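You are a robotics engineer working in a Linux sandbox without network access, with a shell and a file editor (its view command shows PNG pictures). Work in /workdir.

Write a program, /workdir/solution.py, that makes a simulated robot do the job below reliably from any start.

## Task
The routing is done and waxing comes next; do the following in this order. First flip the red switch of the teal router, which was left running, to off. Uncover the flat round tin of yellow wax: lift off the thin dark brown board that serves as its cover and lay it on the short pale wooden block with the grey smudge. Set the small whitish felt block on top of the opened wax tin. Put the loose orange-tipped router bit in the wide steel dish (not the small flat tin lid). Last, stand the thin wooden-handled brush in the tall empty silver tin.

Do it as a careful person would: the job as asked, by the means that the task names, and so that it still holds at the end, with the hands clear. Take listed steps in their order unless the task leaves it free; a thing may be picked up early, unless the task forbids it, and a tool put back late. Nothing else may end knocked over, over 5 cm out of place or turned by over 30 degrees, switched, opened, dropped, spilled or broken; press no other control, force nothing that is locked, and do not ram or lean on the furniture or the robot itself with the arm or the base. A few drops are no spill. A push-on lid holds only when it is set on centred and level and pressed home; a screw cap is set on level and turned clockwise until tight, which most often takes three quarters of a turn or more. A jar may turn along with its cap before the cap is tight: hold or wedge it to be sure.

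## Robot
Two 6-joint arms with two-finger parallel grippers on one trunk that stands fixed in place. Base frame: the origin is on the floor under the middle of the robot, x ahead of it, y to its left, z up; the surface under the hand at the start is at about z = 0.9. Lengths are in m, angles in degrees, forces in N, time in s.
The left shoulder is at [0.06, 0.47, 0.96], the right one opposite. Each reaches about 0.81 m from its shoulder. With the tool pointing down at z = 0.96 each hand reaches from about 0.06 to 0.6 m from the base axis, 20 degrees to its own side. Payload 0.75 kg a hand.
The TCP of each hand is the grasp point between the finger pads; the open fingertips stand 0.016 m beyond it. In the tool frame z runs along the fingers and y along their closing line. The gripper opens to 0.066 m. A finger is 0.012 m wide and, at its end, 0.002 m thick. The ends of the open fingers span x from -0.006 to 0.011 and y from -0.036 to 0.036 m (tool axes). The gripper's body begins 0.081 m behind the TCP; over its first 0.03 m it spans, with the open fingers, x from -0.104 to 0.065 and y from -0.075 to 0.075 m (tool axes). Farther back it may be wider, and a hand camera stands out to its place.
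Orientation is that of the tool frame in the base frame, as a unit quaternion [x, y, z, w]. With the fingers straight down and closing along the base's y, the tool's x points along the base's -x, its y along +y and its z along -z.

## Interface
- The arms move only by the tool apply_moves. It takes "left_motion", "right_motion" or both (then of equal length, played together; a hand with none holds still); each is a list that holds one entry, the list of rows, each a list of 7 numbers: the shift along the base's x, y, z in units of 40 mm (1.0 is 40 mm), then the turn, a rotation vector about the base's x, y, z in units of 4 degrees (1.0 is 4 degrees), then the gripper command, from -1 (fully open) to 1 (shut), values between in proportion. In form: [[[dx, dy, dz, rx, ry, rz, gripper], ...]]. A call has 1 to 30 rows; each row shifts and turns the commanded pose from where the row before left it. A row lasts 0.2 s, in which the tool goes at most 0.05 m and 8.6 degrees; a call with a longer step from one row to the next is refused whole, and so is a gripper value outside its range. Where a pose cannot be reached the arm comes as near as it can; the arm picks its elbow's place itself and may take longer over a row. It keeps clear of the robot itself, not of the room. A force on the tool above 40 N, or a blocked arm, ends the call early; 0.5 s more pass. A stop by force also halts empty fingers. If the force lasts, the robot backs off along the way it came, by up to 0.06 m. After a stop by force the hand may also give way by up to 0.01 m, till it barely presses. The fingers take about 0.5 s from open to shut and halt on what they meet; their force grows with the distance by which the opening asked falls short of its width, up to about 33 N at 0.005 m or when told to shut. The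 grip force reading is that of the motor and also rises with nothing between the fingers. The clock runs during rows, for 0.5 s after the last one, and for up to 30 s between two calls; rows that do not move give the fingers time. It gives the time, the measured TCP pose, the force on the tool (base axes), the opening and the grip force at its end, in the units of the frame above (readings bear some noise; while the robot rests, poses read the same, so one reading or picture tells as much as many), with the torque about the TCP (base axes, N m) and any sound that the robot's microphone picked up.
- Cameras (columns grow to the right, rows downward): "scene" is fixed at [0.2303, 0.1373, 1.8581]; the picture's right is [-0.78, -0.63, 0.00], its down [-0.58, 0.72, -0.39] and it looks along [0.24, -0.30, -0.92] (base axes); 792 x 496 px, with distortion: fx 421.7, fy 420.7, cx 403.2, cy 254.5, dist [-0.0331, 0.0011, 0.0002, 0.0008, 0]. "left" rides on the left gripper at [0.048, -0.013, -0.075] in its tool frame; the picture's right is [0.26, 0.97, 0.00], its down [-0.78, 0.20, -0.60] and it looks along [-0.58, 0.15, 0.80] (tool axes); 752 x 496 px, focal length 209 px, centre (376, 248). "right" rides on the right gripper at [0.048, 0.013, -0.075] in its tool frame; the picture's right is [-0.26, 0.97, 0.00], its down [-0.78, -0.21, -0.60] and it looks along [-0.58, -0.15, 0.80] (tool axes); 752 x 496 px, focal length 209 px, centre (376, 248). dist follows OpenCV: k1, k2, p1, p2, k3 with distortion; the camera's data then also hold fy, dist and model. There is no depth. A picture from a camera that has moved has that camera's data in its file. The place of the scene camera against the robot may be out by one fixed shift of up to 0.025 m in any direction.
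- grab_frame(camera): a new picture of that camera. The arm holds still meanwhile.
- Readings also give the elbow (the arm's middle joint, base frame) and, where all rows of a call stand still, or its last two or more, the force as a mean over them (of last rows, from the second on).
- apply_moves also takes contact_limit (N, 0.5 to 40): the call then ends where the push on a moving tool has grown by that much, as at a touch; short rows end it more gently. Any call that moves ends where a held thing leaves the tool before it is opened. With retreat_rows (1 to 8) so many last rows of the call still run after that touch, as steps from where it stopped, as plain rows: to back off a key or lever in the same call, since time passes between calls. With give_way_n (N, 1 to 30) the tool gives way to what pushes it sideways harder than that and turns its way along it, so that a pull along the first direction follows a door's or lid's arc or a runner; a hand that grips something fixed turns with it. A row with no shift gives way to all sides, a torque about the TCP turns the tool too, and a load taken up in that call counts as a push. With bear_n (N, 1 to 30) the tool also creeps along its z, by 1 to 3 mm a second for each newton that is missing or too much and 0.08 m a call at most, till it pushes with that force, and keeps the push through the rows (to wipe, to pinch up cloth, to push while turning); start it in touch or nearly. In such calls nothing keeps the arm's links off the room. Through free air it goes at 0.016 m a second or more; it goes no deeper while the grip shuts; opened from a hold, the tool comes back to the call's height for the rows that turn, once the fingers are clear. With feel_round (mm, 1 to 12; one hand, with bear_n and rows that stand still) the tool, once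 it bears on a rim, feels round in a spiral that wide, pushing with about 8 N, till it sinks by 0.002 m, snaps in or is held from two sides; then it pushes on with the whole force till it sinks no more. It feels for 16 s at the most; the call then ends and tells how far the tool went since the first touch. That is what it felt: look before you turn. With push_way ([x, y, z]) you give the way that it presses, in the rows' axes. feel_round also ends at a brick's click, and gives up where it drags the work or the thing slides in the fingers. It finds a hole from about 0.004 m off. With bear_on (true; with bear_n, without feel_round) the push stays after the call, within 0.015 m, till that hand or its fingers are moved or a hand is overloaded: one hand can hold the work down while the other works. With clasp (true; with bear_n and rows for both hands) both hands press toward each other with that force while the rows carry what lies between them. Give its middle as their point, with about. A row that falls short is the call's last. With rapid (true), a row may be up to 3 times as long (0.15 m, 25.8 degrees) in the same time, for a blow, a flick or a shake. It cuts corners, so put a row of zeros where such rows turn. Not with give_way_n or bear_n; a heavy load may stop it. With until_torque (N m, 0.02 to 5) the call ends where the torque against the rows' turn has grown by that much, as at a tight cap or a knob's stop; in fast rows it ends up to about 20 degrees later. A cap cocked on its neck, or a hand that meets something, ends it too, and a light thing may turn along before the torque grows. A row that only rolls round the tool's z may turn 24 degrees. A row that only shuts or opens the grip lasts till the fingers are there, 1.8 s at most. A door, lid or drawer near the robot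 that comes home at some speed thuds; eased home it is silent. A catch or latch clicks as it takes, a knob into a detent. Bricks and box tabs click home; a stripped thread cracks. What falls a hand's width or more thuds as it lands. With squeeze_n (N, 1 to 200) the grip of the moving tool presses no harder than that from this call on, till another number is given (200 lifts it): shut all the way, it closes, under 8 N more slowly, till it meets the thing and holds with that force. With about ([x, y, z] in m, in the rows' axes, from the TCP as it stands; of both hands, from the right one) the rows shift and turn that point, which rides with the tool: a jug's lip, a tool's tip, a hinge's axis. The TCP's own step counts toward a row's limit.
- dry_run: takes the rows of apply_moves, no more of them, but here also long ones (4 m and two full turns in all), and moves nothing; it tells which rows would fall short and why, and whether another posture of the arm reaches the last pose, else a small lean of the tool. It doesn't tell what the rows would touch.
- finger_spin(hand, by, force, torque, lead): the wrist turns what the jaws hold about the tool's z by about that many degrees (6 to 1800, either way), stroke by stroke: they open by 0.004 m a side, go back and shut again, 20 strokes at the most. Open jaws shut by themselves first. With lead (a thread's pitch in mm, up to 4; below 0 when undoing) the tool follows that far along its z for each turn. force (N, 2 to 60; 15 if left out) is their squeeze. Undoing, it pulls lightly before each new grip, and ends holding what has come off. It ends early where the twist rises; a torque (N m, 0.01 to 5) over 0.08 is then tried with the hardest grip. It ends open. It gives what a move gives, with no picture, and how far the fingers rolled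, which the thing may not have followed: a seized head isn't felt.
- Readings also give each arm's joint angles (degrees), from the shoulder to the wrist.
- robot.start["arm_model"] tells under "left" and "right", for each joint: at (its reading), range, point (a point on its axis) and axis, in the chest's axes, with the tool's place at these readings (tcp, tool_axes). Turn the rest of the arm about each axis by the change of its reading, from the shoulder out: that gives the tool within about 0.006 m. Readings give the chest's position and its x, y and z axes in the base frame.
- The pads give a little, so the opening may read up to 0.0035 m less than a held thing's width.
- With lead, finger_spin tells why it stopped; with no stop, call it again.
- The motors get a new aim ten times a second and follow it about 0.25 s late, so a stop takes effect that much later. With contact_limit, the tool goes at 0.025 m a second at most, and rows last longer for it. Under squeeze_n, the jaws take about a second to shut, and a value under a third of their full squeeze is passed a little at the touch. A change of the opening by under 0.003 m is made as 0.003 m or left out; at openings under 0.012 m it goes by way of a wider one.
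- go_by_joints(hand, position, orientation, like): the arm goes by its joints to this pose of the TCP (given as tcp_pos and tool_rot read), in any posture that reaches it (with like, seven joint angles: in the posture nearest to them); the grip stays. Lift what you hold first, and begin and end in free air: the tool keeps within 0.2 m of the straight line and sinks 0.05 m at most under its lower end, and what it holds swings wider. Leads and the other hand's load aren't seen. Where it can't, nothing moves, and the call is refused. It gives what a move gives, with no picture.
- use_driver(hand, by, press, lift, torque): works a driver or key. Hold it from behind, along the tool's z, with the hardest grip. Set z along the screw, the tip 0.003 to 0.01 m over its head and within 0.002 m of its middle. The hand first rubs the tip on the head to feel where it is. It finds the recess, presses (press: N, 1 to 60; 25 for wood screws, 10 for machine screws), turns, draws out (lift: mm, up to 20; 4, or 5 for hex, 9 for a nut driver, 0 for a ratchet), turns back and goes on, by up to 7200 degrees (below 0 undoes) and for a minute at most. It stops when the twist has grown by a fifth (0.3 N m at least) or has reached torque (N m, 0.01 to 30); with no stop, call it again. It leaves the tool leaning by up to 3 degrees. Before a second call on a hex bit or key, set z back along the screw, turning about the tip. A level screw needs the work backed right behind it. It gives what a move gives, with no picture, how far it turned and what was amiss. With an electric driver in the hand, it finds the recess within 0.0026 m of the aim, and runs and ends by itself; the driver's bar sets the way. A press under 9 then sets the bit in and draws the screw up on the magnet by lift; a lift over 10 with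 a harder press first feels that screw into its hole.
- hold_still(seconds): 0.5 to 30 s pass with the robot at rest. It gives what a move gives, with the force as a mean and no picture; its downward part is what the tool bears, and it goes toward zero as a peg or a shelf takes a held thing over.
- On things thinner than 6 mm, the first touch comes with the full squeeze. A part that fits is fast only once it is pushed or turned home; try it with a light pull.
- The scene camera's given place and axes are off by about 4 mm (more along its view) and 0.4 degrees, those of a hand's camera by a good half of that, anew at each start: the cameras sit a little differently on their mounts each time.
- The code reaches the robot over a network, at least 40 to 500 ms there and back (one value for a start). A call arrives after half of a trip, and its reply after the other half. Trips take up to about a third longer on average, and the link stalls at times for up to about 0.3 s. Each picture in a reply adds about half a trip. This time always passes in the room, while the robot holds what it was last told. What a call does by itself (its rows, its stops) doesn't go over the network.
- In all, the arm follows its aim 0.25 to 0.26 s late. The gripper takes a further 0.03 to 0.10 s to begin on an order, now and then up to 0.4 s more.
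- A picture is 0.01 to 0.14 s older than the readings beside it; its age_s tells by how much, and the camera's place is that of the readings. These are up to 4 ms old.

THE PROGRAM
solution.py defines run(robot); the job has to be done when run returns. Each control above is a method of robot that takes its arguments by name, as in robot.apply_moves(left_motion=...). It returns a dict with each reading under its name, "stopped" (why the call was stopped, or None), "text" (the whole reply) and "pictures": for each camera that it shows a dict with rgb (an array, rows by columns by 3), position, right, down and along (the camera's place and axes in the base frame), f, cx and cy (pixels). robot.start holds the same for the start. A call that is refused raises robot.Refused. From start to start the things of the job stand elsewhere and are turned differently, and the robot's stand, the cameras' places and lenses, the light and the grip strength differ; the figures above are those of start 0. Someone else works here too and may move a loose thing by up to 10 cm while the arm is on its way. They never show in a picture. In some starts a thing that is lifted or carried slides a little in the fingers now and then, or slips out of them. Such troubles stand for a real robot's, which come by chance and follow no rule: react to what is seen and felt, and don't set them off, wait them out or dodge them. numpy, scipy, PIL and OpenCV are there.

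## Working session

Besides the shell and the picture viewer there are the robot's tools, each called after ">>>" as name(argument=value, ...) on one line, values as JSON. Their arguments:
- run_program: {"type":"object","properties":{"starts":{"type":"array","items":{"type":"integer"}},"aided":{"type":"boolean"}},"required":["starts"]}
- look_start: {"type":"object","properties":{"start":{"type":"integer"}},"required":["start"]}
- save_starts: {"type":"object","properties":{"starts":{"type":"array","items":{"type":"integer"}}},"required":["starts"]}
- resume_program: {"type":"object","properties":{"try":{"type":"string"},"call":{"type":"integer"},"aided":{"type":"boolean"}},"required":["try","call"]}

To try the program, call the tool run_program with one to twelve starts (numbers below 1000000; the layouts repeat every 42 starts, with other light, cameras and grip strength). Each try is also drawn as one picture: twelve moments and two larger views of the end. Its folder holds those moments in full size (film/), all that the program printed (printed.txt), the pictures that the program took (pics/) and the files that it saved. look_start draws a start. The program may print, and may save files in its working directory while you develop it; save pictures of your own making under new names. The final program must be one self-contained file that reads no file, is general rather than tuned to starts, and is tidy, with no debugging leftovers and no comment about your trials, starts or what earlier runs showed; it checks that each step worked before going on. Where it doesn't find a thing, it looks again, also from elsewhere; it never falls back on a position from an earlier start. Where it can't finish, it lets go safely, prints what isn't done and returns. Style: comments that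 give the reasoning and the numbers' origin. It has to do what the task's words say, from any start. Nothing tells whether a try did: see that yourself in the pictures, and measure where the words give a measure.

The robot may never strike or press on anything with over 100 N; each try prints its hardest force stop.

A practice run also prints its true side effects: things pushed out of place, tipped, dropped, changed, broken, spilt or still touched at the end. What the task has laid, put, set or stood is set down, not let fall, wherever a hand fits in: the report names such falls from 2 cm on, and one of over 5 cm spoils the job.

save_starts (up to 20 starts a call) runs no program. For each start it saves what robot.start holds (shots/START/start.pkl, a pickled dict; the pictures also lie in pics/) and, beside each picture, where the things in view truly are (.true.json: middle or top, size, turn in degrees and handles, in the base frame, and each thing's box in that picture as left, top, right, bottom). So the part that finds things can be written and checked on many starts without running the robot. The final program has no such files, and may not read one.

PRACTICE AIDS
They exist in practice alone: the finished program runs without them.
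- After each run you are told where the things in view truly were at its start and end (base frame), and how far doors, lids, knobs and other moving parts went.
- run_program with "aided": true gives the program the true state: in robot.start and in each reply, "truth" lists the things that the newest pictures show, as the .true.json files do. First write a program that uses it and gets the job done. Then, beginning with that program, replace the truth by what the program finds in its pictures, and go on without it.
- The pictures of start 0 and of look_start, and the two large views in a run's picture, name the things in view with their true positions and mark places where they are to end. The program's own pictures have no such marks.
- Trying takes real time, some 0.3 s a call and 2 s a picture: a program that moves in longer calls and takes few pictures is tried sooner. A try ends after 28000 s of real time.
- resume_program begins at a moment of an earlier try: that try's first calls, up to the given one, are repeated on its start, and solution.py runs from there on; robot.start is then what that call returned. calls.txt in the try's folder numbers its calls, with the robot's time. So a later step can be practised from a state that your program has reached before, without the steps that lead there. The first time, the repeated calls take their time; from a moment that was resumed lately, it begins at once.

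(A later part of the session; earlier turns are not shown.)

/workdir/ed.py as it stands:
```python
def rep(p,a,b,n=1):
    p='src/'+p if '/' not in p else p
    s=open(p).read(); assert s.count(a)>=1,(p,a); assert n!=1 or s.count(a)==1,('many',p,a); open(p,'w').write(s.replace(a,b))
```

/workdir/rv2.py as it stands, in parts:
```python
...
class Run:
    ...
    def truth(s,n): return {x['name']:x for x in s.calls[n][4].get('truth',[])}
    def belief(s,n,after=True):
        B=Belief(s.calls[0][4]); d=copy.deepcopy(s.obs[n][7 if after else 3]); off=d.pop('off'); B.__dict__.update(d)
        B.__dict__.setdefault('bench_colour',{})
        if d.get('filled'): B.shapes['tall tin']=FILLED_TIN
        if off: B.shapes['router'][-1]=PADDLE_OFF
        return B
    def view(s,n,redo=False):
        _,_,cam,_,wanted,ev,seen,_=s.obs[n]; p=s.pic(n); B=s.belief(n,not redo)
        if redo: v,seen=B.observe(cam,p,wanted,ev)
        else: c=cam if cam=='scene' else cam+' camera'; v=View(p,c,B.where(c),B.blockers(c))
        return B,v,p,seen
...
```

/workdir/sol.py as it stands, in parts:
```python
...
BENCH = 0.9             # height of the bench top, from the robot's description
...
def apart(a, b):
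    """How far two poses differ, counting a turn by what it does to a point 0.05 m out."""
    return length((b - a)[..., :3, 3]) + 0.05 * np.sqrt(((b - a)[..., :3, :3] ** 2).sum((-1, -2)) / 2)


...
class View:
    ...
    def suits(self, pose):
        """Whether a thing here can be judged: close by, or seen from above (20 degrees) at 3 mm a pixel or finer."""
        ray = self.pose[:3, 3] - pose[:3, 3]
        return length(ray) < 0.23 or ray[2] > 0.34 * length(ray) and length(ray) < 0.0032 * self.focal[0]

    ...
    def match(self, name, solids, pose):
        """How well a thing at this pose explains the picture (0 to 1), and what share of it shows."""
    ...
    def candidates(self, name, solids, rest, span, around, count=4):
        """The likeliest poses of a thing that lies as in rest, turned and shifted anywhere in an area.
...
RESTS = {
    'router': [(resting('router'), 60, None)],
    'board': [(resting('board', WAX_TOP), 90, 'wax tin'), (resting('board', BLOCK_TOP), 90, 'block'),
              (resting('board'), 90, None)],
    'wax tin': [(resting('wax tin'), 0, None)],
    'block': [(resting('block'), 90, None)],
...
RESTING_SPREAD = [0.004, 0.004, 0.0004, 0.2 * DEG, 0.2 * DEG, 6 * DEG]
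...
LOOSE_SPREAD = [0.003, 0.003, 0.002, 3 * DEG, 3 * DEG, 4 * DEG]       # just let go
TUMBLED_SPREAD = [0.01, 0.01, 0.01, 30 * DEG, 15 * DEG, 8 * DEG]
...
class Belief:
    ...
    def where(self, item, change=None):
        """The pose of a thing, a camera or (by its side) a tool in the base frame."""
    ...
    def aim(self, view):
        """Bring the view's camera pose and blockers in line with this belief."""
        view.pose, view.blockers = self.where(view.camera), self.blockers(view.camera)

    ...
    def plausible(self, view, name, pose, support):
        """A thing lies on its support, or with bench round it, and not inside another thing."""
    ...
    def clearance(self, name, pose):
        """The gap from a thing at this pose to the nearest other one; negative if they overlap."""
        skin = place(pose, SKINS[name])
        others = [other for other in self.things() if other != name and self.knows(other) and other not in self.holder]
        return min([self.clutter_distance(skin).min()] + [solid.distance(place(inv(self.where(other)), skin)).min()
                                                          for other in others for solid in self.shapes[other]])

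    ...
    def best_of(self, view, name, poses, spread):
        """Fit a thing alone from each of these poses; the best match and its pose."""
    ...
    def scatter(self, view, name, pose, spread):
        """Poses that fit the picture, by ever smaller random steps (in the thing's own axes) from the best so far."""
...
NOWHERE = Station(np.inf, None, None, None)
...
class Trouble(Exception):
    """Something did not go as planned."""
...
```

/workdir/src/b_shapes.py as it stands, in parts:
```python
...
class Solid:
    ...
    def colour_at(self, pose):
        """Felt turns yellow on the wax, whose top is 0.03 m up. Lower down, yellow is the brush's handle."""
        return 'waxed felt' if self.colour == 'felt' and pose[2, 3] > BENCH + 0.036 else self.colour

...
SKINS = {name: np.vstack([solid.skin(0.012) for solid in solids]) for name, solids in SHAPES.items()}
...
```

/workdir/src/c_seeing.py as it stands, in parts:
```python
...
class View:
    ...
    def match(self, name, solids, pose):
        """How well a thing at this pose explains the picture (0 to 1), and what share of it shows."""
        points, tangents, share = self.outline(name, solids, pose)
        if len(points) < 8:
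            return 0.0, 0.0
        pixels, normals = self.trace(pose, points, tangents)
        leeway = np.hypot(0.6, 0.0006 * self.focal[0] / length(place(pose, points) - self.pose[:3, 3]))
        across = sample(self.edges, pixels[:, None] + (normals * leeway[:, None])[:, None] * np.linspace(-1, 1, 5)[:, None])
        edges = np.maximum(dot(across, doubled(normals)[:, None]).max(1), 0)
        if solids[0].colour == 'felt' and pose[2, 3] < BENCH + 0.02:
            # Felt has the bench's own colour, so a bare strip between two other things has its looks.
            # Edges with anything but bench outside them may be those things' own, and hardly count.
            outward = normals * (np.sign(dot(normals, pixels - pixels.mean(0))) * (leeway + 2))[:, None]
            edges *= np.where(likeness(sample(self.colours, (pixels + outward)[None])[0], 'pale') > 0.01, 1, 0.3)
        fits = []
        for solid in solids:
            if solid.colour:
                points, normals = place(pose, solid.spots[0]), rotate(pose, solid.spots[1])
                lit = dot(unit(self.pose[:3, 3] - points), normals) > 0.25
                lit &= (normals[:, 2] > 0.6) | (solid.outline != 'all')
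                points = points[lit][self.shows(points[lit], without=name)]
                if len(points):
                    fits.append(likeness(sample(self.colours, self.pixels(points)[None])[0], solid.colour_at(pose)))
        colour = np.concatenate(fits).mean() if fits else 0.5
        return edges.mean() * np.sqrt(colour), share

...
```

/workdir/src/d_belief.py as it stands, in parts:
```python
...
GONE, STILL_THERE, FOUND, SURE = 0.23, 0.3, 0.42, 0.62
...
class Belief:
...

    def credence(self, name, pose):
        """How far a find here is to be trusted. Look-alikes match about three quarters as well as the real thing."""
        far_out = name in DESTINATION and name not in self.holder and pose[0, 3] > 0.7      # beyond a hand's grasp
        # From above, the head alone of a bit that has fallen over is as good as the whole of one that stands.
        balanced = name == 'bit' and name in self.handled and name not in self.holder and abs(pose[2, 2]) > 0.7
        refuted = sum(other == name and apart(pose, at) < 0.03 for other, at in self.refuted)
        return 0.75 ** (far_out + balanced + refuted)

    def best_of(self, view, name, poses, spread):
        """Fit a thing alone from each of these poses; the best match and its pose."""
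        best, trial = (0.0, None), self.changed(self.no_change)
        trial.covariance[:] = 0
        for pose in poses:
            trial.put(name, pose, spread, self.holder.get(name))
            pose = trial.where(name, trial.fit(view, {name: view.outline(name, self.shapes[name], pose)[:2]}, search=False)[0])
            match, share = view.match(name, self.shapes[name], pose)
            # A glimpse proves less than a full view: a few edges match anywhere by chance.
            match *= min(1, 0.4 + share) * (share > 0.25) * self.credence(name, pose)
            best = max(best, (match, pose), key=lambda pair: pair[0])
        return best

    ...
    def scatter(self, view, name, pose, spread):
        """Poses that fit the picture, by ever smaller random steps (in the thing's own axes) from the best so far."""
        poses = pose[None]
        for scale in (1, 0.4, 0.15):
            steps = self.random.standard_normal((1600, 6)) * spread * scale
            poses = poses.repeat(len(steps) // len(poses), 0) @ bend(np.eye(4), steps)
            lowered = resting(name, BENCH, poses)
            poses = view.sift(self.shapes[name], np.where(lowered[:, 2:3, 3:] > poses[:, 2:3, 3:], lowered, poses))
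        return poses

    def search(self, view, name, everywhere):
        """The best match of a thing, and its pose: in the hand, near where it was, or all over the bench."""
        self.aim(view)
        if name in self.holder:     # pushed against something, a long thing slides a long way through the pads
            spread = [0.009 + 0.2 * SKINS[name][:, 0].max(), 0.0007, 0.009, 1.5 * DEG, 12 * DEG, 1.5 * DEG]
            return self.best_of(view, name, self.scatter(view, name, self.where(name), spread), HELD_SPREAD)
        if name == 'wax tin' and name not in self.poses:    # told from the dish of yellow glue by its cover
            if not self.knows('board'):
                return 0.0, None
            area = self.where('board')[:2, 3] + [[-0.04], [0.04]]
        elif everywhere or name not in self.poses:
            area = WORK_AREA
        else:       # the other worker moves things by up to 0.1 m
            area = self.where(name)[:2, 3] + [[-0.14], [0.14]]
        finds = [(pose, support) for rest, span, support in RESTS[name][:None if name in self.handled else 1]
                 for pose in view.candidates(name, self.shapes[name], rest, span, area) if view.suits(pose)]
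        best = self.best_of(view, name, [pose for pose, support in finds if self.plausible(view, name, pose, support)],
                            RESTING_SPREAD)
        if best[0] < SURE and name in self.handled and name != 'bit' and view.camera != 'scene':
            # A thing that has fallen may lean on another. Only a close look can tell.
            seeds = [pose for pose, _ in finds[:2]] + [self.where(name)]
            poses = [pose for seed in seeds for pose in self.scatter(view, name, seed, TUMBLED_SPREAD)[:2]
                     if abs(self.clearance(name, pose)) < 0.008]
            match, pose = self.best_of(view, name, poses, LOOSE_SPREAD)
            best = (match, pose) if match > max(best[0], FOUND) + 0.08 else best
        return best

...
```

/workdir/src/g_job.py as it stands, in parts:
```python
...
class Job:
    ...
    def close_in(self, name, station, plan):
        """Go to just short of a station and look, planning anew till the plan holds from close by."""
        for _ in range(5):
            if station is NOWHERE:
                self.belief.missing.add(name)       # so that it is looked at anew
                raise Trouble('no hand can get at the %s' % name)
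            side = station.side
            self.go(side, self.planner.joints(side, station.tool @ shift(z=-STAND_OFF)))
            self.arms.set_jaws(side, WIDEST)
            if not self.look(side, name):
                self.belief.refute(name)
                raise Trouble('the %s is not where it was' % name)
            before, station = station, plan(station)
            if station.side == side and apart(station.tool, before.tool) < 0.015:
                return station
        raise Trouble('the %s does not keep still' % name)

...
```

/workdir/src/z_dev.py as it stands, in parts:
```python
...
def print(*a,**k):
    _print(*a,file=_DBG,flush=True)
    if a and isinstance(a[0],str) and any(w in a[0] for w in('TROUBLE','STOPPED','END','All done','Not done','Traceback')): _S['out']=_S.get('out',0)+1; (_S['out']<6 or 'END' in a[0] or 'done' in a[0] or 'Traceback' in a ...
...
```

```bash
cd /workdir; cat src/z_dev.py t1.py rv2.py cd.py d dd; ls runs | tail -30
```

```text
# ================= dev wrapper
import pickle, time, traceback
np.set_printoptions(precision=2, suppress=True, linewidth=220)
_TN={'router':'plunge router','board':'walnut scrap','wax tin':'open wax tin','block':'maple offcut','dish':'steel parts dish','tall tin':'brush tin','bit':'widest router bit','brush':'glue brush','felt':'hard felt block'}
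_print=print; _DBG=open('dbg.txt','w')
def print(*a,**k):
    _print(*a,file=_DBG,flush=True)
    if a and isinstance(a[0],str) and any(w in a[0] for w in('TROUBLE','STOPPED','END','All done','Not done','Traceback')): _S['out']=_S.get('out',0)+1; (_S['out']<6 or 'END' in a[0] or 'done' in a[0] or 'Traceback' in a[0]) and _print(*a)
_LOG=[]; _S={'n':0,'truth':{}, 't':0}
def _snap(B):
    d={k:copy.deepcopy(v) for k,v in B.__dict__.items() if k not in('shapes','clutter','bare','random','inland')}
    d['off']=B.shapes['router'][-1] is PADDLE_OFF; d['filled']=B.shapes['tall tin'] is FILLED_TIN
    return d
_INJECT=True; _RNG=np.random.default_rng(); _DROP={}
def _inject(kw):
    (key,(rows,)),=kw.items(); B=_S.get('B'); name=B and B.load(key.split('_')[0]); rows=np.array(rows)
    if not name or B.opening[key.split('_')[0]]<.003 or rows[0,6]<.99 or np.abs(rows[:,:6]).max()<.01: return
    _DROP.setdefault(name,int(_RNG.choice([2,2,3,3,4]))); _DROP[name]-=1
    if _DROP[name]: return
    cut=min(24,int(len(rows)*_RNG.uniform(.5,1))); rows=rows[:cut]; a=_RNG.uniform(0,6.28); kick=np.array([np.cos(a),np.sin(a),.1,0,0,0,0])*.6
    tail=np.zeros((6,7)); tail[0]=tail[1]=kick; tail[:3,6]=-1; tail[3:,6]=1; tail[2]-=kick; tail[3]-=kick
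    kw[key]=[np.vstack([rows,tail]).tolist()]; return name
class _Robot:
    def __init__(s,r): s.r=r; s.start=r.start; s.Refused=r.Refused
    def __getattr__(s,k):
        def f(**kw):
            fake=_inject(kw) if k=='apply_moves' and _INJECT else None
            r=getattr(s.r,k)(**kw)
            if fake: r['stopped']='stopped (injected): the held thing left the tool '+fake
            _S['n']+=1; _S['t']=r.get('t',_S['t'])
            if 'truth' in r: _S['truth']={x['name']:x for x in r['truth']}
            _LOG.append(('call',_S['n'],k,kw,{a:(b if a!='pictures' else {c:{u:v for u,v in p.items() if u!='rgb'} for c,p in b.items()}) for a,b in r.items()}))
            if r.get('stopped'): print('   STOPPED',_S['n'],r['stopped'][:80])
            extra=[l for l in r.get('text','').split('\n') if not l.startswith(('left','right','chest','t:','taken'))]
            extra=[l for l in extra if not l.startswith('stop')]
            if extra: print('   TEXT',_S['n'],extra)
            return r
        return f
_observe=Belief.observe
def _obs(B,camera,picture,wanted=(),everywhere=False):
    _S['B']=B; sn=_snap(B); t=time.process_time(); old={n:B.where(n) for n in B.things()}
    view,seen=_observe(B,camera,picture,wanted,everywhere)
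    _LOG.append(('obs',_S['n'],camera,sn,wanted,everywhere,seen,_snap(B)))
    o=''
    for n in SHAPES:
        if n in B.poses and (n in wanted or n in B.holder):
            m,sh=view.match(n,B.shapes[n],B.where(n)); x=_S['truth'].get(_TN[n]); mv=apart(old[n],B.where(n))*1e3 if n in old else 99
            if len(wanted)>3 and n in seen and mv<10 and n!=wanted[0] and (not x or length((B.where(n)[:3,3]-x['centre'])[:2])<.008): continue
            if len(wanted)>3 and sh<.15 and n not in B.missing: continue
            e=np.round((B.where(n)[:3,3]-x['centre']+[0,0,.105*(n=='router')])*1e3).astype(int) if x else ''
            o+=f" {n}{'' if n in seen else '?'}{'!' if n in B.missing else ''} {m:.2f}/{sh:.1f} mv{mv:.0f} e{e}"
    print(f"{_S['n']:3d} t{_S['t']:.0f} look {camera} {time.process_time()-t:.1f}s",o,'UNKNOWN %s'%[n for n in SHAPES if n not in B.poses] if len(B.things())<9 else '',flush=True)
    return view,seen
Belief.observe=_obs
_reach=Arms.reach
def _rch(A,side,tool,*a,**k):
    n=_S['n']; m=_reach(A,side,tool,*a,**k); e=step_between(tool,A.belief.where(side))
    print(f"{_S['n']:3d}   reach x{_S['n']-n} miss {m*1e3:.1f}",np.round(e[:3]*1e3,1),'F',_LOG[-1][4].get(side+'_contact_force') if _LOG[-1][0]=='call' else '')
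    return m
Arms.reach=_rch
_jaws=Arms.set_jaws
def _jw(A,side,o):
    n=_S['n']; _jaws(A,side,o)
    if _S['n']>n and o==0: print(f"{_S['n']:3d}   shut {A.belief.opening[side]*1e3:.1f}")
Arms.set_jaws=_jw
def _desc(P,st): return 'NOWHERE' if st is NOWHERE else '%s cost %.1f az %.0f tilt %.0f q %s into %s leg %s'%(st.side,st.cost,np.arctan2(st.tool[1,2],st.tool[0,2])/DEG,np.arccos(-st.tool[2,2])/DEG,np.round(P.joints(st.side,st.tool)/DEG).astype(int),st.into,np.round(np.reshape(st.leg,(-1,3))[-1]*1e3).astype(int))
def _wrap(k):
    f=getattr(Planner,k)
    def g(P,*a,**kw):
        t=time.process_time(); _S['d']=_S.get('d',0)+1
        try: r=f(P,*a,**kw)
        finally: _S['d']-=1
        if not _S['d']:
            if k=='route': print(f"{_S['n']:3d}   route {a[0]} gap {r[1]*1e3:.0f} {time.process_time()-t:.1f}s")
            else: print(f"{_S['n']:3d} {k} {a[0] if k=='pick' else ''} {_desc(P,r)} {time.process_time()-t:.1f}s")
        return r
    setattr(Planner,k,g)
for _k in('pick','leave','flip','route','drag'): _wrap(_k)
_tinit=Trouble.__init__
def _ti(s,*a):
    if 'stopped' not in a[0]: print(f"{_S['n']:3d} TROUBLE",*a)
    _tinit(s,*a)
Trouble.__init__=_ti
_run=run
def run(robot):
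    t=time.time(); st=robot.start
    _LOG.append(('call',0,'start',{},{a:(b if a!='pictures' else {c:{u:v for u,v in p.items() if u!='rgb'} for c,p in b.items()}) for a,b in st.items()}))
    try: _run(_Robot(robot))
    except Exception: print(traceback.format_exc())
    finally:
        pickle.dump(_LOG,open('log.pkl','wb')); print('END sim %.0f real %.0f cpu %.0f'%(_S['t'],time.time()-t,time.process_time()))
from rv2 import *
from tplan import desc
for r,ns,n in(('14.31',(76,78,80,82),'felt'),('14.35',(121,124,129,133),'bit'),('14.34',(51,),'board'),('14.33',(150,),'brush')):
  R=Run(r)
  for k in ns:
    if k not in R.obs: continue
    e=list(R.obs[k]); e[3]['refuted']=[]; e[7]['refuted']=[]
    t=time.time(); B,v,p,seen=R.view(k,True); t=time.time()-t
    sc=max(j for j in R.obs if j<=k and R.obs[j][2]=='scene'); R.obs[sc][7]['refuted']=[]; C,w,_,_=R.view(sc); C.map_bench(w); B.bare,B.inland,B.clutter=C.bare,C.inland,C.clutter
    P=Planner(B); q=B.where(n)
    st=P.choose(n,lambda tg,into:P.pick(n,tg,into))
    print(r,k,e[2],n in seen,'%.2f'%v.match(n,B.shapes[n],q)[0],q[:3,3].round(3).tolist(),'up',q[2,:3].round(1),'%.1fs'%t,desc(P,st),'|',desc(P,P.drag(n)))
"""rv2.py run n1,n2,.. [redo] [crop name] : draw belief after those looks"""
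import sys,pickle,glob,json,time
from sol import *
from PIL import Image
np.set_printoptions(precision=2,suppress=True,linewidth=220)
TN={'router':'plunge router','board':'walnut scrap','wax tin':'open wax tin','block':'maple offcut','dish':'steel parts dish','tall tin':'brush tin','bit':'widest router bit','brush':'glue brush','felt':'hard felt block'}
def rundir(r): return r if '/' in r else glob.glob('runs/%03d_start%s'%(int(r.split('.')[0]),r.split('.')[1]))[0]
class Run:
    def __init__(s,r):
        s.dir=rundir(r); s.log=pickle.load(open(s.dir+'/log.pkl','rb'))
        s.calls={e[1]:e for e in s.log if e[0]=='call'}; s.obs={e[1]:e for e in s.log if e[0]=='obs'}
        s.files=dict(zip([n for n,e in s.calls.items() if e[2]=='grab_frame'],[f for f in sorted(glob.glob(s.dir+'/pics/*.png'),key=lambda f:int(f.split('/')[-1].split('_')[0])) if '/000_' not in f]))
    def pic(s,n):
        (c,p),=s.calls[n][4]['pictures'].items(); p=dict(p); p['rgb']=np.array(Image.open(s.files[n]).convert('RGB')); return p
    def truth(s,n): return {x['name']:x for x in s.calls[n][4].get('truth',[])}
    def belief(s,n,after=True):
        B=Belief(s.calls[0][4]); d=copy.deepcopy(s.obs[n][7 if after else 3]); off=d.pop('off'); B.__dict__.update(d)
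        B.__dict__.setdefault('bench_colour',{})
        if d.get('filled'): B.shapes['tall tin']=FILLED_TIN
        if off: B.shapes['router'][-1]=PADDLE_OFF
        return B
    def view(s,n,redo=False):
        _,_,cam,_,wanted,ev,seen,_=s.obs[n]; p=s.pic(n); B=s.belief(n,not redo)
        if redo: v,seen=B.observe(cam,p,wanted,ev)
        else: c=cam if cam=='scene' else cam+' camera'; v=View(p,c,B.where(c),B.blockers(c))
        return B,v,p,seen
def draw(B,view,pic,seen=(),sc=1,gain=1):
    im=cv2.resize(np.ascontiguousarray(np.clip(255*(pic['rgb'][:,:,::-1]/255.)**(1/gain),0,255).astype(np.uint8)),None,fx=sc,fy=sc,interpolation=cv2.INTER_CUBIC)
    for n in B.things():
        P,T,sh=view.outline(n,B.shapes[n],B.where(n))
        col=(0,0,255) if n in B.missing else (0,255,0) if n in seen else (0,255,255)
        for q in view.pixels(place(B.where(n),P))*sc: cv2.circle(im,(int(q[0]),int(q[1])),1 if sc>1 else 0,col,-1)
    return im
if __name__=='__main__':
    ims=[]; redo='redo' in sys.argv; crop=sys.argv[sys.argv.index('crop')+1] if 'crop' in sys.argv else None
    for a in sys.argv[1].split('+'):
        r,ns=a.split(':'); R=Run(r)
        for n in map(int,ns.split(',')):
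            B,v,p,seen=R.view(n,redo); sc=2 if crop else 1; im=draw(B,v,p,seen,sc,1.3)
            if crop:
                pt=place(B.where('router'),np.array([[-.045,0,.135]])) if crop=='switch' else B.where(crop)[None,:3,3]
                c=np.clip(v.pixels(pt)[0]*sc,200,v.size*sc-200).astype(int); im=im[c[1]-200:c[1]+200,c[0]-200:c[0]+200].copy()
            else: im=cv2.resize(im,(640,int(640*im.shape[0]/im.shape[1])),interpolation=cv2.INTER_AREA); im=cv2.copyMakeBorder(im,0,423-im.shape[0],0,0,0)
            cv2.putText(im,f'{r}:{n}',(4,16),0,.55,(255,255,255),1); ims.append(im)
    nc=min(len(ims),3 if crop else 2)
    while len(ims)%nc: ims.append(ims[0]*0)
    cv2.imwrite('v/a.png',np.vstack([np.hstack(ims[i:i+nc]) for i in range(0,len(ims),nc)]))
"""cd.py run.start:n name : candidates and their matches"""
from rv2 import *
for a in sys.argv[1].split('+'):
    r,n=a.split(':'); n=int(n); name=sys.argv[2]; R=Run(r); R.obs[n][7]['refuted']=[]; B,v,p,seen=R.view(n); B.missing.add(name); B.aim(v)
    area=B.where(name)[:2,3]+[[-.14],[.14]]; print(a,R.truth(n).get(TN[name],{}).get('centre'))
    for i,(rest,span,sup) in enumerate(RESTS[name]):
        for q in v.candidates(name,B.shapes[name],rest,span,area):
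            m,f=B.best_of(v,name,[q],RESTING_SPREAD); f=q if f is None else f
            print(' ',i,f[:2,3].round(3).tolist(),'yaw %.0f'%(np.arctan2(*(f@inv(rest))[[1,0],0])/DEG),'suits',v.suits(q),'plaus',B.plausible(v,name,q,sup),'m %.2f'%m,'raw %.2f/%.1f'%v.match(name,B.shapes[name],f))
#!/bin/bash
r=$(ls -d /workdir/runs/$(printf %03d $((10#${1%.*})))_start${1#*.})
awk -v a=$2 -v b=$3 '$1+0>=a && $1+0<=b' $r/dbg.txt | grep -v " route " | cut -c1-${4:-190}
#!/bin/bash
# dd run.start a b keep-name : dbg lines with only that thing's matches
./d $1 $2 $3 400 | python3 -c "
import sys,re
for l in sys.stdin:
    for n in ['board','wax tin','block','dish','tall tin','felt','router','brush','bit']:
        if n not in '$4': l=re.sub(n+r'[?!]* [0-9./]+ mv[0-9]+ e(\[[^]]*\])? ?','',l)
    l=re.sub(r' F \[.*','',re.sub(r' +',' ',l))
    print(l.rstrip()[:150])"
011_start6
011_start7
011_start8
011_start9
012_start10
012_start11
012_start12
012_start14
012_start15
012_start16
012_start17
012_start19
012_start20
012_start7
013_start17
013_start20
013_start21
013_start23
013_start24
013_start25
013_start27
013_start28
013_start29
013_start7
014_start30
014_start31
014_start33
014_start34
014_start35
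014_start36
```

```bash
cd /workdir; export OMP_NUM_THREADS=1; cat ed.py build.py; python3 - <<'E'
from ed import rep
rep('c_seeing.py',"if solids[0].colour == 'felt' and pose[2, 3] < BENCH + 0.02:","if solids[0].colour_at(pose) == 'felt':")
E
python3 build.py; python3 t1.py; ./dd 14.35 115 140 bit
```

```text
def rep(p,a,b,n=1):
    p='src/'+p if '/' not in p else p
    s=open(p).read(); assert s.count(a)>=1,(p,a); assert n!=1 or s.count(a)==1,('many',p,a); open(p,'w').write(s.replace(a,b))
import sys,glob
parts=sorted(glob.glob('/workdir/src/[a-y]_*.py'))
src=''.join(open(p).read() for p in parts)
open('/workdir/sol.py','w').write(src)
mode=sys.argv[1] if len(sys.argv)>1 else ''
if mode=='dev': open('/workdir/solution.py','w').write(src+'\n\n'+open('/workdir/src/z_dev.py').read())
if mode=='final': open('/workdir/solution.py','w').write(src)
14.31 76 scene True 0.50 [0.484, 0.121, 0.91] up [-0.  0.  1.] 1.7s left   4.9 az   38 tilt  40 wax tin | left   3.8 az  -20 tilt  15 [87. 50.  0.]
14.31 78 left False 0.16 [0.485, 0.121, 0.91] up [-0.  0.  1.] 1.6s left   4.5 az   38 tilt  40 wax tin | left   3.5 az  -20 tilt  15 [87. 50.  0.]
14.31 80 scene True 0.50 [0.485, 0.121, 0.91] up [-0.  0.  1.] 1.7s left   4.5 az   38 tilt  40 wax tin | left   3.4 az  -20 tilt  15 [87. 50.  0.]
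14.31 82 left True 0.51 [0.479, 0.115, 0.922] up [-0.   0.7  0.7] 1.7s right 20.9 az   44 tilt  58 wax tin | left   0.4 az  -20 tilt  15 [-68. -18.   0.]
14.35 121 scene True 0.76 [0.497, -0.063, 0.93] up [-0.  0.  1.] 3.0s right  1.3 az   32 tilt  40 dish | right  1.1 az   80 tilt  30 [  -0. -130.    0.]
14.35 124 right True 0.47 [0.487, -0.049, 0.909] up [-1.  0. -0.] 1.0s NOWHERE | right  3.1 az   40 tilt  30 [  65. -113.    0.]
14.35 129 right False 0.01 [0.497, -0.063, 0.93] up [0. 0. 1.] 0.9s right  1.3 az   33 tilt  40 dish | right  1.1 az   80 tilt  30 [  -0. -130.    0.]
14.35 133 right False 0.03 [0.497, -0.063, 0.93] up [-0.  0.  1.] 0.7s right  1.3 az   32 tilt  40 dish | right  1.1 az   80 tilt  30 [  -0. -130.    0.]
14.34 51 scene True 0.87 [0.692, 0.474, 0.926] up [0. 0. 1.] 1.3s left   7.0 az   11 tilt  24 block | left   4.4 az    0 tilt  30 [-113.  -65.    0.]
14.33 150 scene True 0.77 [0.574, -0.258, 0.904] up [-0.  0.  1.] 2.1s right  4.6 az   89 tilt  24 bench | right  3.5 az   20 tilt  15 [ 50. -87.   0.]
116 t223 look right 0.8s bit?! 0.01/0.9 mv0 e
119 t234 look left 0.8s bit?! 0.01/1.0 mv0 e
121 t242 look scene 2.7s bit 0.76/1.0 mv226 e
121 pick bit right cost 1.5 az 17 tilt 40 q [ 50 28 79 -31 42 -129] into dish leg [ 0 0 62] 0.4s
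124 t254 look right 0.9s bit 0.54/1.0 mv105 e
124 pick bit NOWHERE 0.1s
124 pick bit NOWHERE 0.2s
124 TROUBLE no hand can get at the bit
127 t264 look scene 0.9s bit 0.75/1.0 mv105 e
127 pick bit right cost 1.6 az 33 tilt 48 q [ 47 23 90 -29 22 37] into dish leg [ 0 0 62] 0.4s
129 t270 look right 0.8s bit?! 0.01/1.0 mv0 e
129 TROUBLE the bit is not where it was
131 t276 look scene 0.9s bit 0.74/1.0 mv0 e
131 pick bit right cost 1.7 az 17 tilt 64 q [ 54 26 96 -91 32 109] into dish leg [ 0 0 62] 0.3s
133 t282 look right 0.7s bit?! 0.03/1.0 mv0 e
133 TROUBLE the bit is not where it was
135 t288 look scene 0.9s bit 0.46/0.8 mv132 e
135 pick bit right cost 6.2 az 20 tilt 24 q [ 47 38 63 -12 57 -149] into dish leg [-19 -7 58] 0.7s
135 pick bit right cost 6.0 az 20 tilt 32 q [ 48 34 73 -20 45 -142] into bench leg [-25 -9 54] 0.6s
139 t308 look right 0.9s bit? 0.32/0.8 mv0 e
139 TROUBLE the bit is not where it was
140 reach x1 miss 3.1 [-1. 0.3 2.6]
```

```bash
cd /workdir; export OMP_NUM_THREADS=1; python3 rv2.py 14.35:121,124,129+14.31:76,78,82 && echo ok
```

```text
ok
```

View /workdir/v/a.png

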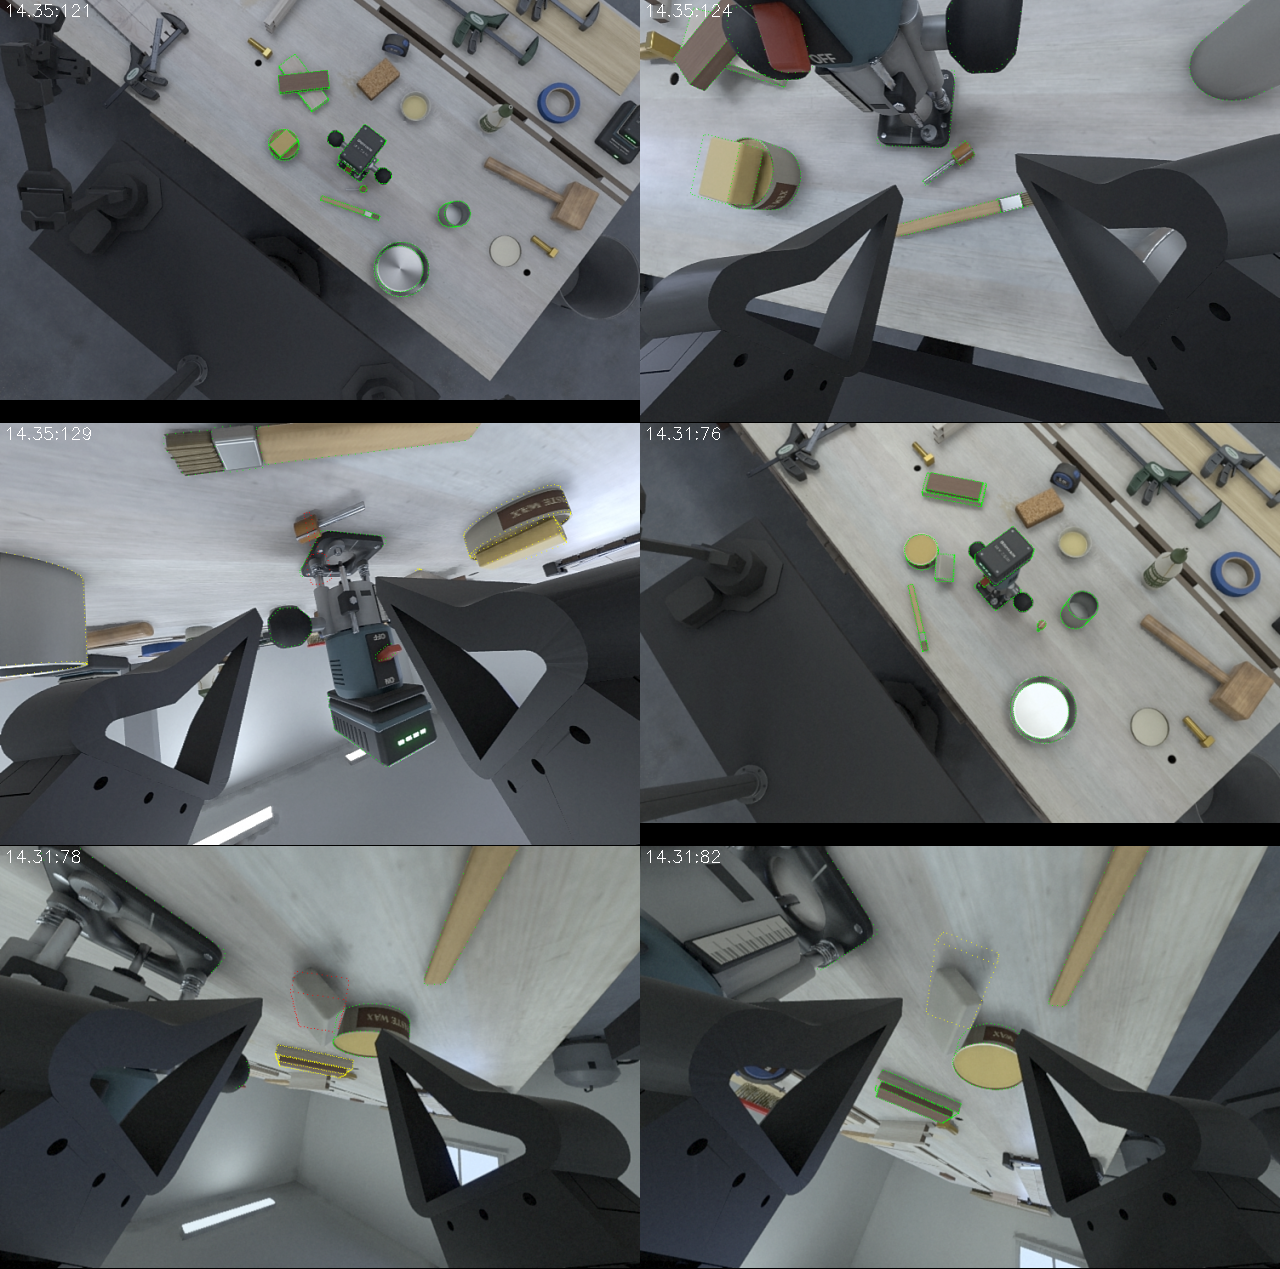

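```bash
cd /workdir; export OMP_NUM_THREADS=1; cat > t4.py <<'E'
from rv2 import *
R=Run('14.31'); print(R.truth(76).get('hard felt block'),R.truth(78).get('hard felt block'))
for k in (78,82): R.obs[k][3]['refuted']=[]; R.obs[k][7]['refuted']=[]
B,v,p,seen=R.view(82,True); q=B.where('felt'); print(q)
for k in (76,78,80):
    R.obs[k][7]['refuted']=[]
    C,w,_,_=R.view(k); C.missing.add('felt'); C.aim(w)
    m,f=C.best_of(w,'felt',[q],LOOSE_SPREAD); print(k,w.match('felt',C.shapes['felt'],q),m,f[:3,3])
    for s in range(3):
        t=time.time(); ps=C.scatter(w,'felt',C.where('felt'),TUMBLED_SPREAD); m,f=C.best_of(w,'felt',ps,LOOSE_SPREAD); print('   ',round(m,2),f[:3,3],f[2,:3],[round(C.clearance('felt',x),3) for x in ps],time.time()-t)
R=Run('14.35')
for k in (124,129,133):
    R.obs[k][7]['refuted']=[]
    C,w,_,_=R.view(k); C.missing.add('bit'); C.aim(w)
    area=C.where('bit')[:2,3]+[[-.14],[.14]]
    for i,(rest,span,sup) in enumerate(RESTS['bit']):
        for q in w.candidates('bit',C.shapes['bit'],rest,span,area):
            if not (w.suits(q) and C.plausible(w,'bit',q,sup)): continue
            m0,_=C.best_of(w,'bit',[q],RESTING_SPREAD)
            ps=C.scatter(w,'bit',q,TUMBLED_SPREAD); m,f=C.best_of(w,'bit',ps,LOOSE_SPREAD); print(k,i,q[:3,3],round(m0,2),'->',round(m,2),None if f is None else (f[:3,3].round(3).tolist(),f[:3,2]))
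E
python3 t4.py
```

```text
{'name': 'hard felt block', 'centre': [0.474, 0.115, 0.923], 'size': [0.065, 0.045, 0.02], 'yaw': 48.0, 'tilt': 44, 'foot_top_z': [0.9, 0.946]} {'name': 'hard felt block', 'centre': [0.474, 0.115, 0.923], 'size': [0.065, 0.045, 0.02], 'yaw': 48.0, 'tilt': 44, 'foot_top_z': [0.9, 0.946]}
[[ 0.66 -0.51  0.55  0.48]
 [ 0.75  0.47 -0.47  0.11]
 [-0.02  0.73  0.69  0.92]
 [ 0.    0.    0.    1.  ]]
76 (np.float64(0.5451232744154609), np.float64(1.0)) 0.5539563696138383 [0.48 0.11 0.92]
    0.53 [0.48 0.11 0.93] [-0.44  0.46  0.77] [np.float64(0.001), np.float64(0.001), np.float64(0.0), np.float64(0.001)] 0.22017717361450195
    0.53 [0.48 0.11 0.93] [-0.43  0.48  0.77] [np.float64(0.001), np.float64(0.0), np.float64(0.001), np.float64(0.002)] 0.2167966365814209
    0.48 [0.48 0.11 0.94] [-0.46  0.26  0.85] [np.float64(0.002), np.float64(0.003), np.float64(0.001), np.float64(0.003)] 0.21733713150024414
78 (np.float64(0.4367282920588511), np.float64(1.0)) 0.4594818004827747 [0.48 0.12 0.92]
    0.37 [0.49 0.11 0.93] [-0.25  0.9   0.37] [np.float64(0.01), np.float64(0.011), np.float64(0.009), np.float64(0.011)] 0.2190556526184082
    0.37 [0.49 0.11 0.93] [-0.24  0.91  0.34] [np.float64(0.011), np.float64(0.011), np.float64(0.012), np.float64(0.011)] 0.21918439865112305
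    0.4 [0.49 0.11 0.93] [-0.25  0.86  0.45] [np.float64(0.01), np.float64(0.009), np.float64(0.01), np.float64(0.011)] 0.22091269493103027
80 (np.float64(0.5444078626502763), np.float64(1.0)) 0.5533012452166369 [0.48 0.11 0.92]
    0.54 [0.48 0.11 0.93] [-0.41  0.49  0.77] [np.float64(-0.001), np.float64(-0.001), np.float64(-0.001), np.float64(-0.001)] 0.21360325813293457
    0.54 [0.48 0.11 0.93] [-0.43  0.47  0.77] [np.float64(0.001), np.float64(0.001), np.float64(0.001), np.float64(0.002)] 0.21780848503112793
    0.53 [0.48 0.11 0.93] [-0.42  0.5   0.75] [np.float64(0.0), np.float64(0.0), np.float64(-0.0), np.float64(0.001)] 0.212066650390625
124 0 [ 0.49 -0.07  0.93] 0.22 -> 0.34 ([0.491, -0.068, 0.935], array([-0.24, -0.3 ,  0.92]))
124 0 [ 0.57 -0.09  0.93] 0.0 -> 0.03 ([0.556, -0.07, 0.944], array([-0.21,  0.96,  0.2 ]))
124 0 [ 0.45 -0.09  0.93] 0.19 -> 0.22 ([0.438, -0.085, 0.926], array([ 0.29, -0.45,  0.84]))
124 0 [ 0.5  -0.05  0.93] 0.01 -> 0.37 ([0.491, -0.064, 0.929], array([-0.25, -0.29,  0.92]))
124 3 [ 0.5  -0.06  0.93] 0.16 -> 0.42 ([0.494, -0.069, 0.936], array([ 0.25,  0.27, -0.93]))
124 3 [ 0.45 -0.1   0.93] 0.09 -> 0.27 ([0.446, -0.089, 0.935], array([ 0.09, -0.3 , -0.95]))
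124 3 [ 0.6  -0.09  0.93] 0.0 -> 0.0 None
124 4 [ 0.49 -0.05  0.91] 0.48 -> 0.56 ([0.489, -0.047, 0.91], array([ 0.59, -0.78,  0.2 ]))
124 4 [ 0.44 -0.08  0.91] 0.27 -> 0.3 ([0.444, -0.079, 0.936], array([ 0.28, -0.68, -0.67]))
124 4 [ 0.51 -0.04  0.91] 0.39 -> 0.55 ([0.489, -0.047, 0.912], array([ 0.59, -0.78,  0.22]))
124 4 [ 0.43 -0.03  0.91] 0.26 -> 0.27 ([0.429, -0.036, 0.93], array([-0.26,  0.84, -0.48]))
129 0 [ 0.45 -0.09  0.93] 0.06 -> 0.2 ([0.456, -0.087, 0.948], array([-0.6 , -0.47,  0.65]))
129 0 [ 0.48 -0.05  0.93] 0.01 -> 0.31 ([0.492, -0.054, 0.916], array([-0.11, -0.9 ,  0.42]))
129 0 [0.41 0.06 0.93] 0.07 -> 0.3 ([0.417, 0.067, 0.949], array([-0.07, -0.94,  0.33]))
129 0 [ 0.61 -0.07  0.93] 0.01 -> 0.03 ([0.613, -0.056, 0.946], array([-0.61,  0.78,  0.13]))
129 3 [ 0.5  -0.07  0.93] 0.22 -> 0.26 ([0.504, -0.062, 0.933], array([-0.51, -0.29, -0.81]))
129 3 [ 0.46 -0.14  0.93] 0.02 -> 0.16 ([0.442, -0.135, 0.933], array([ 0.6 ,  0.06, -0.8 ]))
129 3 [ 0.45 -0.1   0.93] 0.05 -> 0.33 ([0.432, -0.115, 0.93], array([ 0.17,  0.8 , -0.58]))
129 4 [ 0.5  -0.04  0.91] 0.4 -> 0.52 ([0.49, -0.046, 0.909], array([ 0.52, -0.84,  0.13]))
129 4 [ 0.49 -0.05  0.91] 0.39 -> 0.56 ([0.489, -0.047, 0.91], array([ 0.69, -0.72, -0.03]))
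129 4 [ 0.52 -0.06  0.91] 0.31 -> 0.02 ([0.516, -0.046, 0.919], array([-0.77, -0.38,  0.51]))
129 4 [ 0.54 -0.05  0.91] 0.26 -> 0.02 ([0.518, -0.046, 0.919], array([-0.8 , -0.35,  0.49]))
133 3 [ 0.51 -0.07  0.93] 0.16 -> 0.29 ([0.497, -0.059, 0.933], array([-0.29, -0.22, -0.93]))
133 3 [ 0.44 -0.1   0.93] 0.05 -> 0.45 ([0.433, -0.095, 0.911], array([-0.23,  0.97, -0.08]))
133 3 [ 0.46 -0.14  0.93] 0.03 -> 0.07 ([0.455, -0.128, 0.93], array([-0.52, -0.19, -0.83]))
133 3 [ 0.45 -0.12  0.93] 0.01 -> 0.04 ([0.446, -0.138, 0.911], array([ 0.21, -0.98,  0.04]))
133 4 [ 0.44 -0.08  0.91] 0.24 -> 0.33 ([0.436, -0.075, 0.911], array([ 0.3 , -0.95,  0.02]))
133 4 [ 0.49 -0.05  0.91] 0.39 -> 0.52 ([0.49, -0.047, 0.909], array([ 0.69, -0.72, -0.02]))
133 4 [ 0.5  -0.01  0.91] 0.04 -> 0.05 ([0.485, 0.006, 0.916], array([ 0.59,  0.76, -0.27]))
133 4 [ 0.54 -0.05  0.91] 0.23 -> 0.07 ([0.552, -0.063, 0.942], array([-0.96,  0.19,  0.2 ]))
```

```bash
cd /workdir; export OMP_NUM_THREADS=1; python3 - <<'E'
from ed import rep
rep('d_belief.py','''    def credence(self, name, pose):''','''    def credence(self, view, name, pose):''')
rep('d_belief.py','''        balanced = name == 'bit' and name in self.handled and name not in self.holder and abs(pose[2, 2]) > 0.7
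        refuted = sum(other == name and apart(pose, at) < 0.03 for other, at in self.refuted)
        return 0.75 ** (far_out + balanced + refuted)''','''        balanced = name == 'bit' and name in self.handled and view.camera == 'scene' and abs(pose[2, 2]) > 0.7
        refuted = sum(other == name and apart(pose, at) < 0.03 for other, at in self.refuted)
        return 0.75 ** (far_out + 2 * balanced + refuted)''')
rep('d_belief.py','self.credence(name, pose)','self.credence(view, name, pose)')
rep('d_belief.py','''        if best[0] < SURE and name in self.handled and name != 'bit' and view.camera != 'scene':
            # A thing that has fallen may lean on another. Only a close look can tell.
            seeds = [pose for pose, _ in finds[:2]] + [self.where(name)]
''','''        if best[0] < SURE and name in self.handled and view.camera != 'scene':
            # A thing that has fallen may lean on another. Only a close look can tell.
            seeds = [pose for pose, _ in finds[:1]] + [self.where(name)] + [best[1]] * (best[0] > 0)
''')
rep('g_job.py','''        for _ in range(5):
            if station is NOWHERE:
                self.belief.missing.add(name)       # so that it is looked at anew
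                raise Trouble('no hand can get at the %s' % name)
''','''        if station is NOWHERE:
            self.belief.missing.add(name)       # it may have been seen wrongly, so it is looked at anew
        for _ in range(5):
            if station is NOWHERE:
                raise Trouble('no hand can get at the %s' % name)
''')
E
python3 build.py; python3 t1.py
cat > t5.py <<'E'
from rv2 import *
R=Run('12.11')
for k in (161,166,180):
  for s in range(3):
    R.obs[k][3]['refuted']=[]; R.obs[k][3]['random']=np.random.default_rng(s)
    t=time.time(); B,v,p,seen=R.view(k,True); print(k,'brush' in seen,'%.2f/%.1f'%v.match('brush',B.shapes['brush'],B.where('brush')),B.poses['brush'][:3,3].round(3).tolist(),R.belief(k,False).poses['brush'][:3,3].round(3).tolist(),round(time.time()-t,1))
E
python3 t5.py
```

```text
14.31 76 scene True 0.50 [0.484, 0.121, 0.91] up [-0.  0.  1.] 1.4s left   4.9 az   38 tilt  40 wax tin | left   3.8 az  -20 tilt  15 [87. 50.  0.]
161 True 0.68/0.4 [0.015, 0.001, 0.007] [-0.026, -0.0, 0.012] 0.5
161 True 0.74/0.4 [0.017, 0.001, 0.008] [-0.026, -0.0, 0.012] 0.4
161 True 0.70/0.4 [0.016, 0.001, 0.009] [-0.026, -0.0, 0.012] 0.4
166 False 0.22/0.5 [-0.026, -0.0, 0.013] [-0.026, -0.0, 0.012] 0.4
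166 True 0.63/0.4 [0.02, 0.001, 0.005] [-0.026, -0.0, 0.012] 0.5
166 False 0.22/0.5 [-0.026, -0.0, 0.013] [-0.026, -0.0, 0.012] 0.5
180 True 0.61/0.4 [0.022, 0.001, 0.006] [-0.026, -0.0, 0.013] 0.4
180 True 0.59/0.4 [0.022, 0.001, 0.005] [-0.026, -0.0, 0.013] 0.4
180 True 0.61/0.4 [0.023, 0.001, 0.007] [-0.026, -0.0, 0.013] 0.4Traceback (most recent call last):
  File "/workdir/t1.py", line 8, in <module>
    t=time.time(); B,v,p,seen=R.view(k,True); t=time.time()-t
                              ~~~~~~^^^^^^^^
  File "/workdir/rv2.py", line 24, in view
    if redo: v,seen=B.observe(cam,p,wanted,ev)
                    ~~~~~~~~~^^^^^^^^^^^^^^^^^
  File "/workdir/sol.py", line 910, in observe
    rival, pose = guess.search(view, name, everywhere) if in_doubt else (0, None)
                  ~~~~~~~~~~~~^^^^^^^^^^^^^^^^^^^^^^^^
  File "/workdir/sol.py", line 882, in search
    seeds = [pose for pose, _ in finds[:1]] + [self.where(name)] + [best[1]] * (best[0] > 0)
                                                                   ~~~~~~~~~~^~~~~~~~~~~~~~~
TypeError: can't multiply sequence by non-int of type 'numpy.bool'
```

```bash
cd /workdir; export OMP_NUM_THREADS=1; python3 - <<'E'
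from ed import rep
rep('d_belief.py','''            seeds = [pose for pose, _ in finds[:1]] + [self.where(name)] + [best[1]] * (best[0] > 0)
''','''            seeds = [self.where(name)] + [pose for pose, _ in finds[:1]] + ([best[1]] if best[0] else [])
''')
rep('d_belief.py','0.009 + 0.2 * SKINS','0.009 + 0.3 * SKINS')
rep('d_belief.py','standard_normal((1600, 6))','standard_normal((2400, 6))')
E
python3 build.py; python3 t1.py; python3 t5.py
```

```text
14.31 76 scene True 0.50 [0.484, 0.121, 0.91] up [-0.  0.  1.] 1.3s left   4.9 az   38 tilt  40 wax tin | left   3.8 az  -20 tilt  15 [87. 50.  0.]
14.31 78 left False 0.16 [0.485, 0.121, 0.91] up [-0.  0.  1.] 1.3s left   4.5 az   38 tilt  40 wax tin | left   3.5 az  -20 tilt  15 [87. 50.  0.]
14.31 80 scene True 0.50 [0.485, 0.121, 0.91] up [-0.  0.  1.] 1.3s left   4.5 az   38 tilt  40 wax tin | left   3.4 az  -20 tilt  15 [87. 50.  0.]
14.31 82 left True 0.50 [0.478, 0.113, 0.923] up [-0.   0.7  0.7] 1.5s NOWHERE | left  -0.2 az  -60 tilt  15 [-68. -18.   0.]
14.35 121 scene True 0.76 [0.497, -0.063, 0.93] up [-0.  0.  1.] 2.3s right  1.3 az   32 tilt  40 dish | right  1.1 az   80 tilt  30 [  -0. -130.    0.]
14.35 124 right True 0.47 [0.487, -0.049, 0.909] up [-1.  0. -0.] 1.3s NOWHERE | right  3.1 az   40 tilt  30 [  65. -113.    0.]
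14.35 129 right False 0.01 [0.497, -0.063, 0.93] up [0. 0. 1.] 1.2s right  1.3 az   33 tilt  40 dish | right  1.1 az   80 tilt  30 [  -0. -130.    0.]
14.35 133 right False 0.03 [0.497, -0.063, 0.93] up [-0.  0.  1.] 1.1s right  1.3 az   32 tilt  40 dish | right  1.1 az   80 tilt  30 [  -0. -130.    0.]
14.34 51 scene True 0.87 [0.692, 0.474, 0.926] up [0. 0. 1.] 1.1s left   7.0 az   11 tilt  24 block | left   4.4 az    0 tilt  30 [-113.  -65.    0.]
14.33 150 scene True 0.77 [0.574, -0.258, 0.904] up [-0.  0.  1.] 2.0s right  4.6 az   89 tilt  24 bench | right  3.5 az   20 tilt  15 [ 50. -87.   0.]
161 True 0.70/0.4 [0.017, 0.001, 0.007] [-0.026, -0.0, 0.012] 0.6
161 True 0.72/0.4 [0.014, 0.001, 0.007] [-0.026, -0.0, 0.012] 0.6
161 True 0.72/0.4 [0.017, 0.001, 0.009] [-0.026, -0.0, 0.012] 0.6
166 True 0.63/0.4 [0.02, 0.001, 0.004] [-0.026, -0.0, 0.012] 0.6
166 True 0.66/0.4 [0.018, 0.001, 0.004] [-0.026, -0.0, 0.012] 0.6
166 True 0.63/0.4 [0.02, 0.001, 0.005] [-0.026, -0.0, 0.012] 0.6
180 True 0.62/0.4 [0.022, 0.001, 0.006] [-0.026, -0.0, 0.013] 0.5
180 True 0.60/0.4 [0.022, 0.001, 0.006] [-0.026, -0.0, 0.013] 0.5
180 True 0.60/0.4 [0.022, 0.001, 0.006] [-0.026, -0.0, 0.013] 0.5
```

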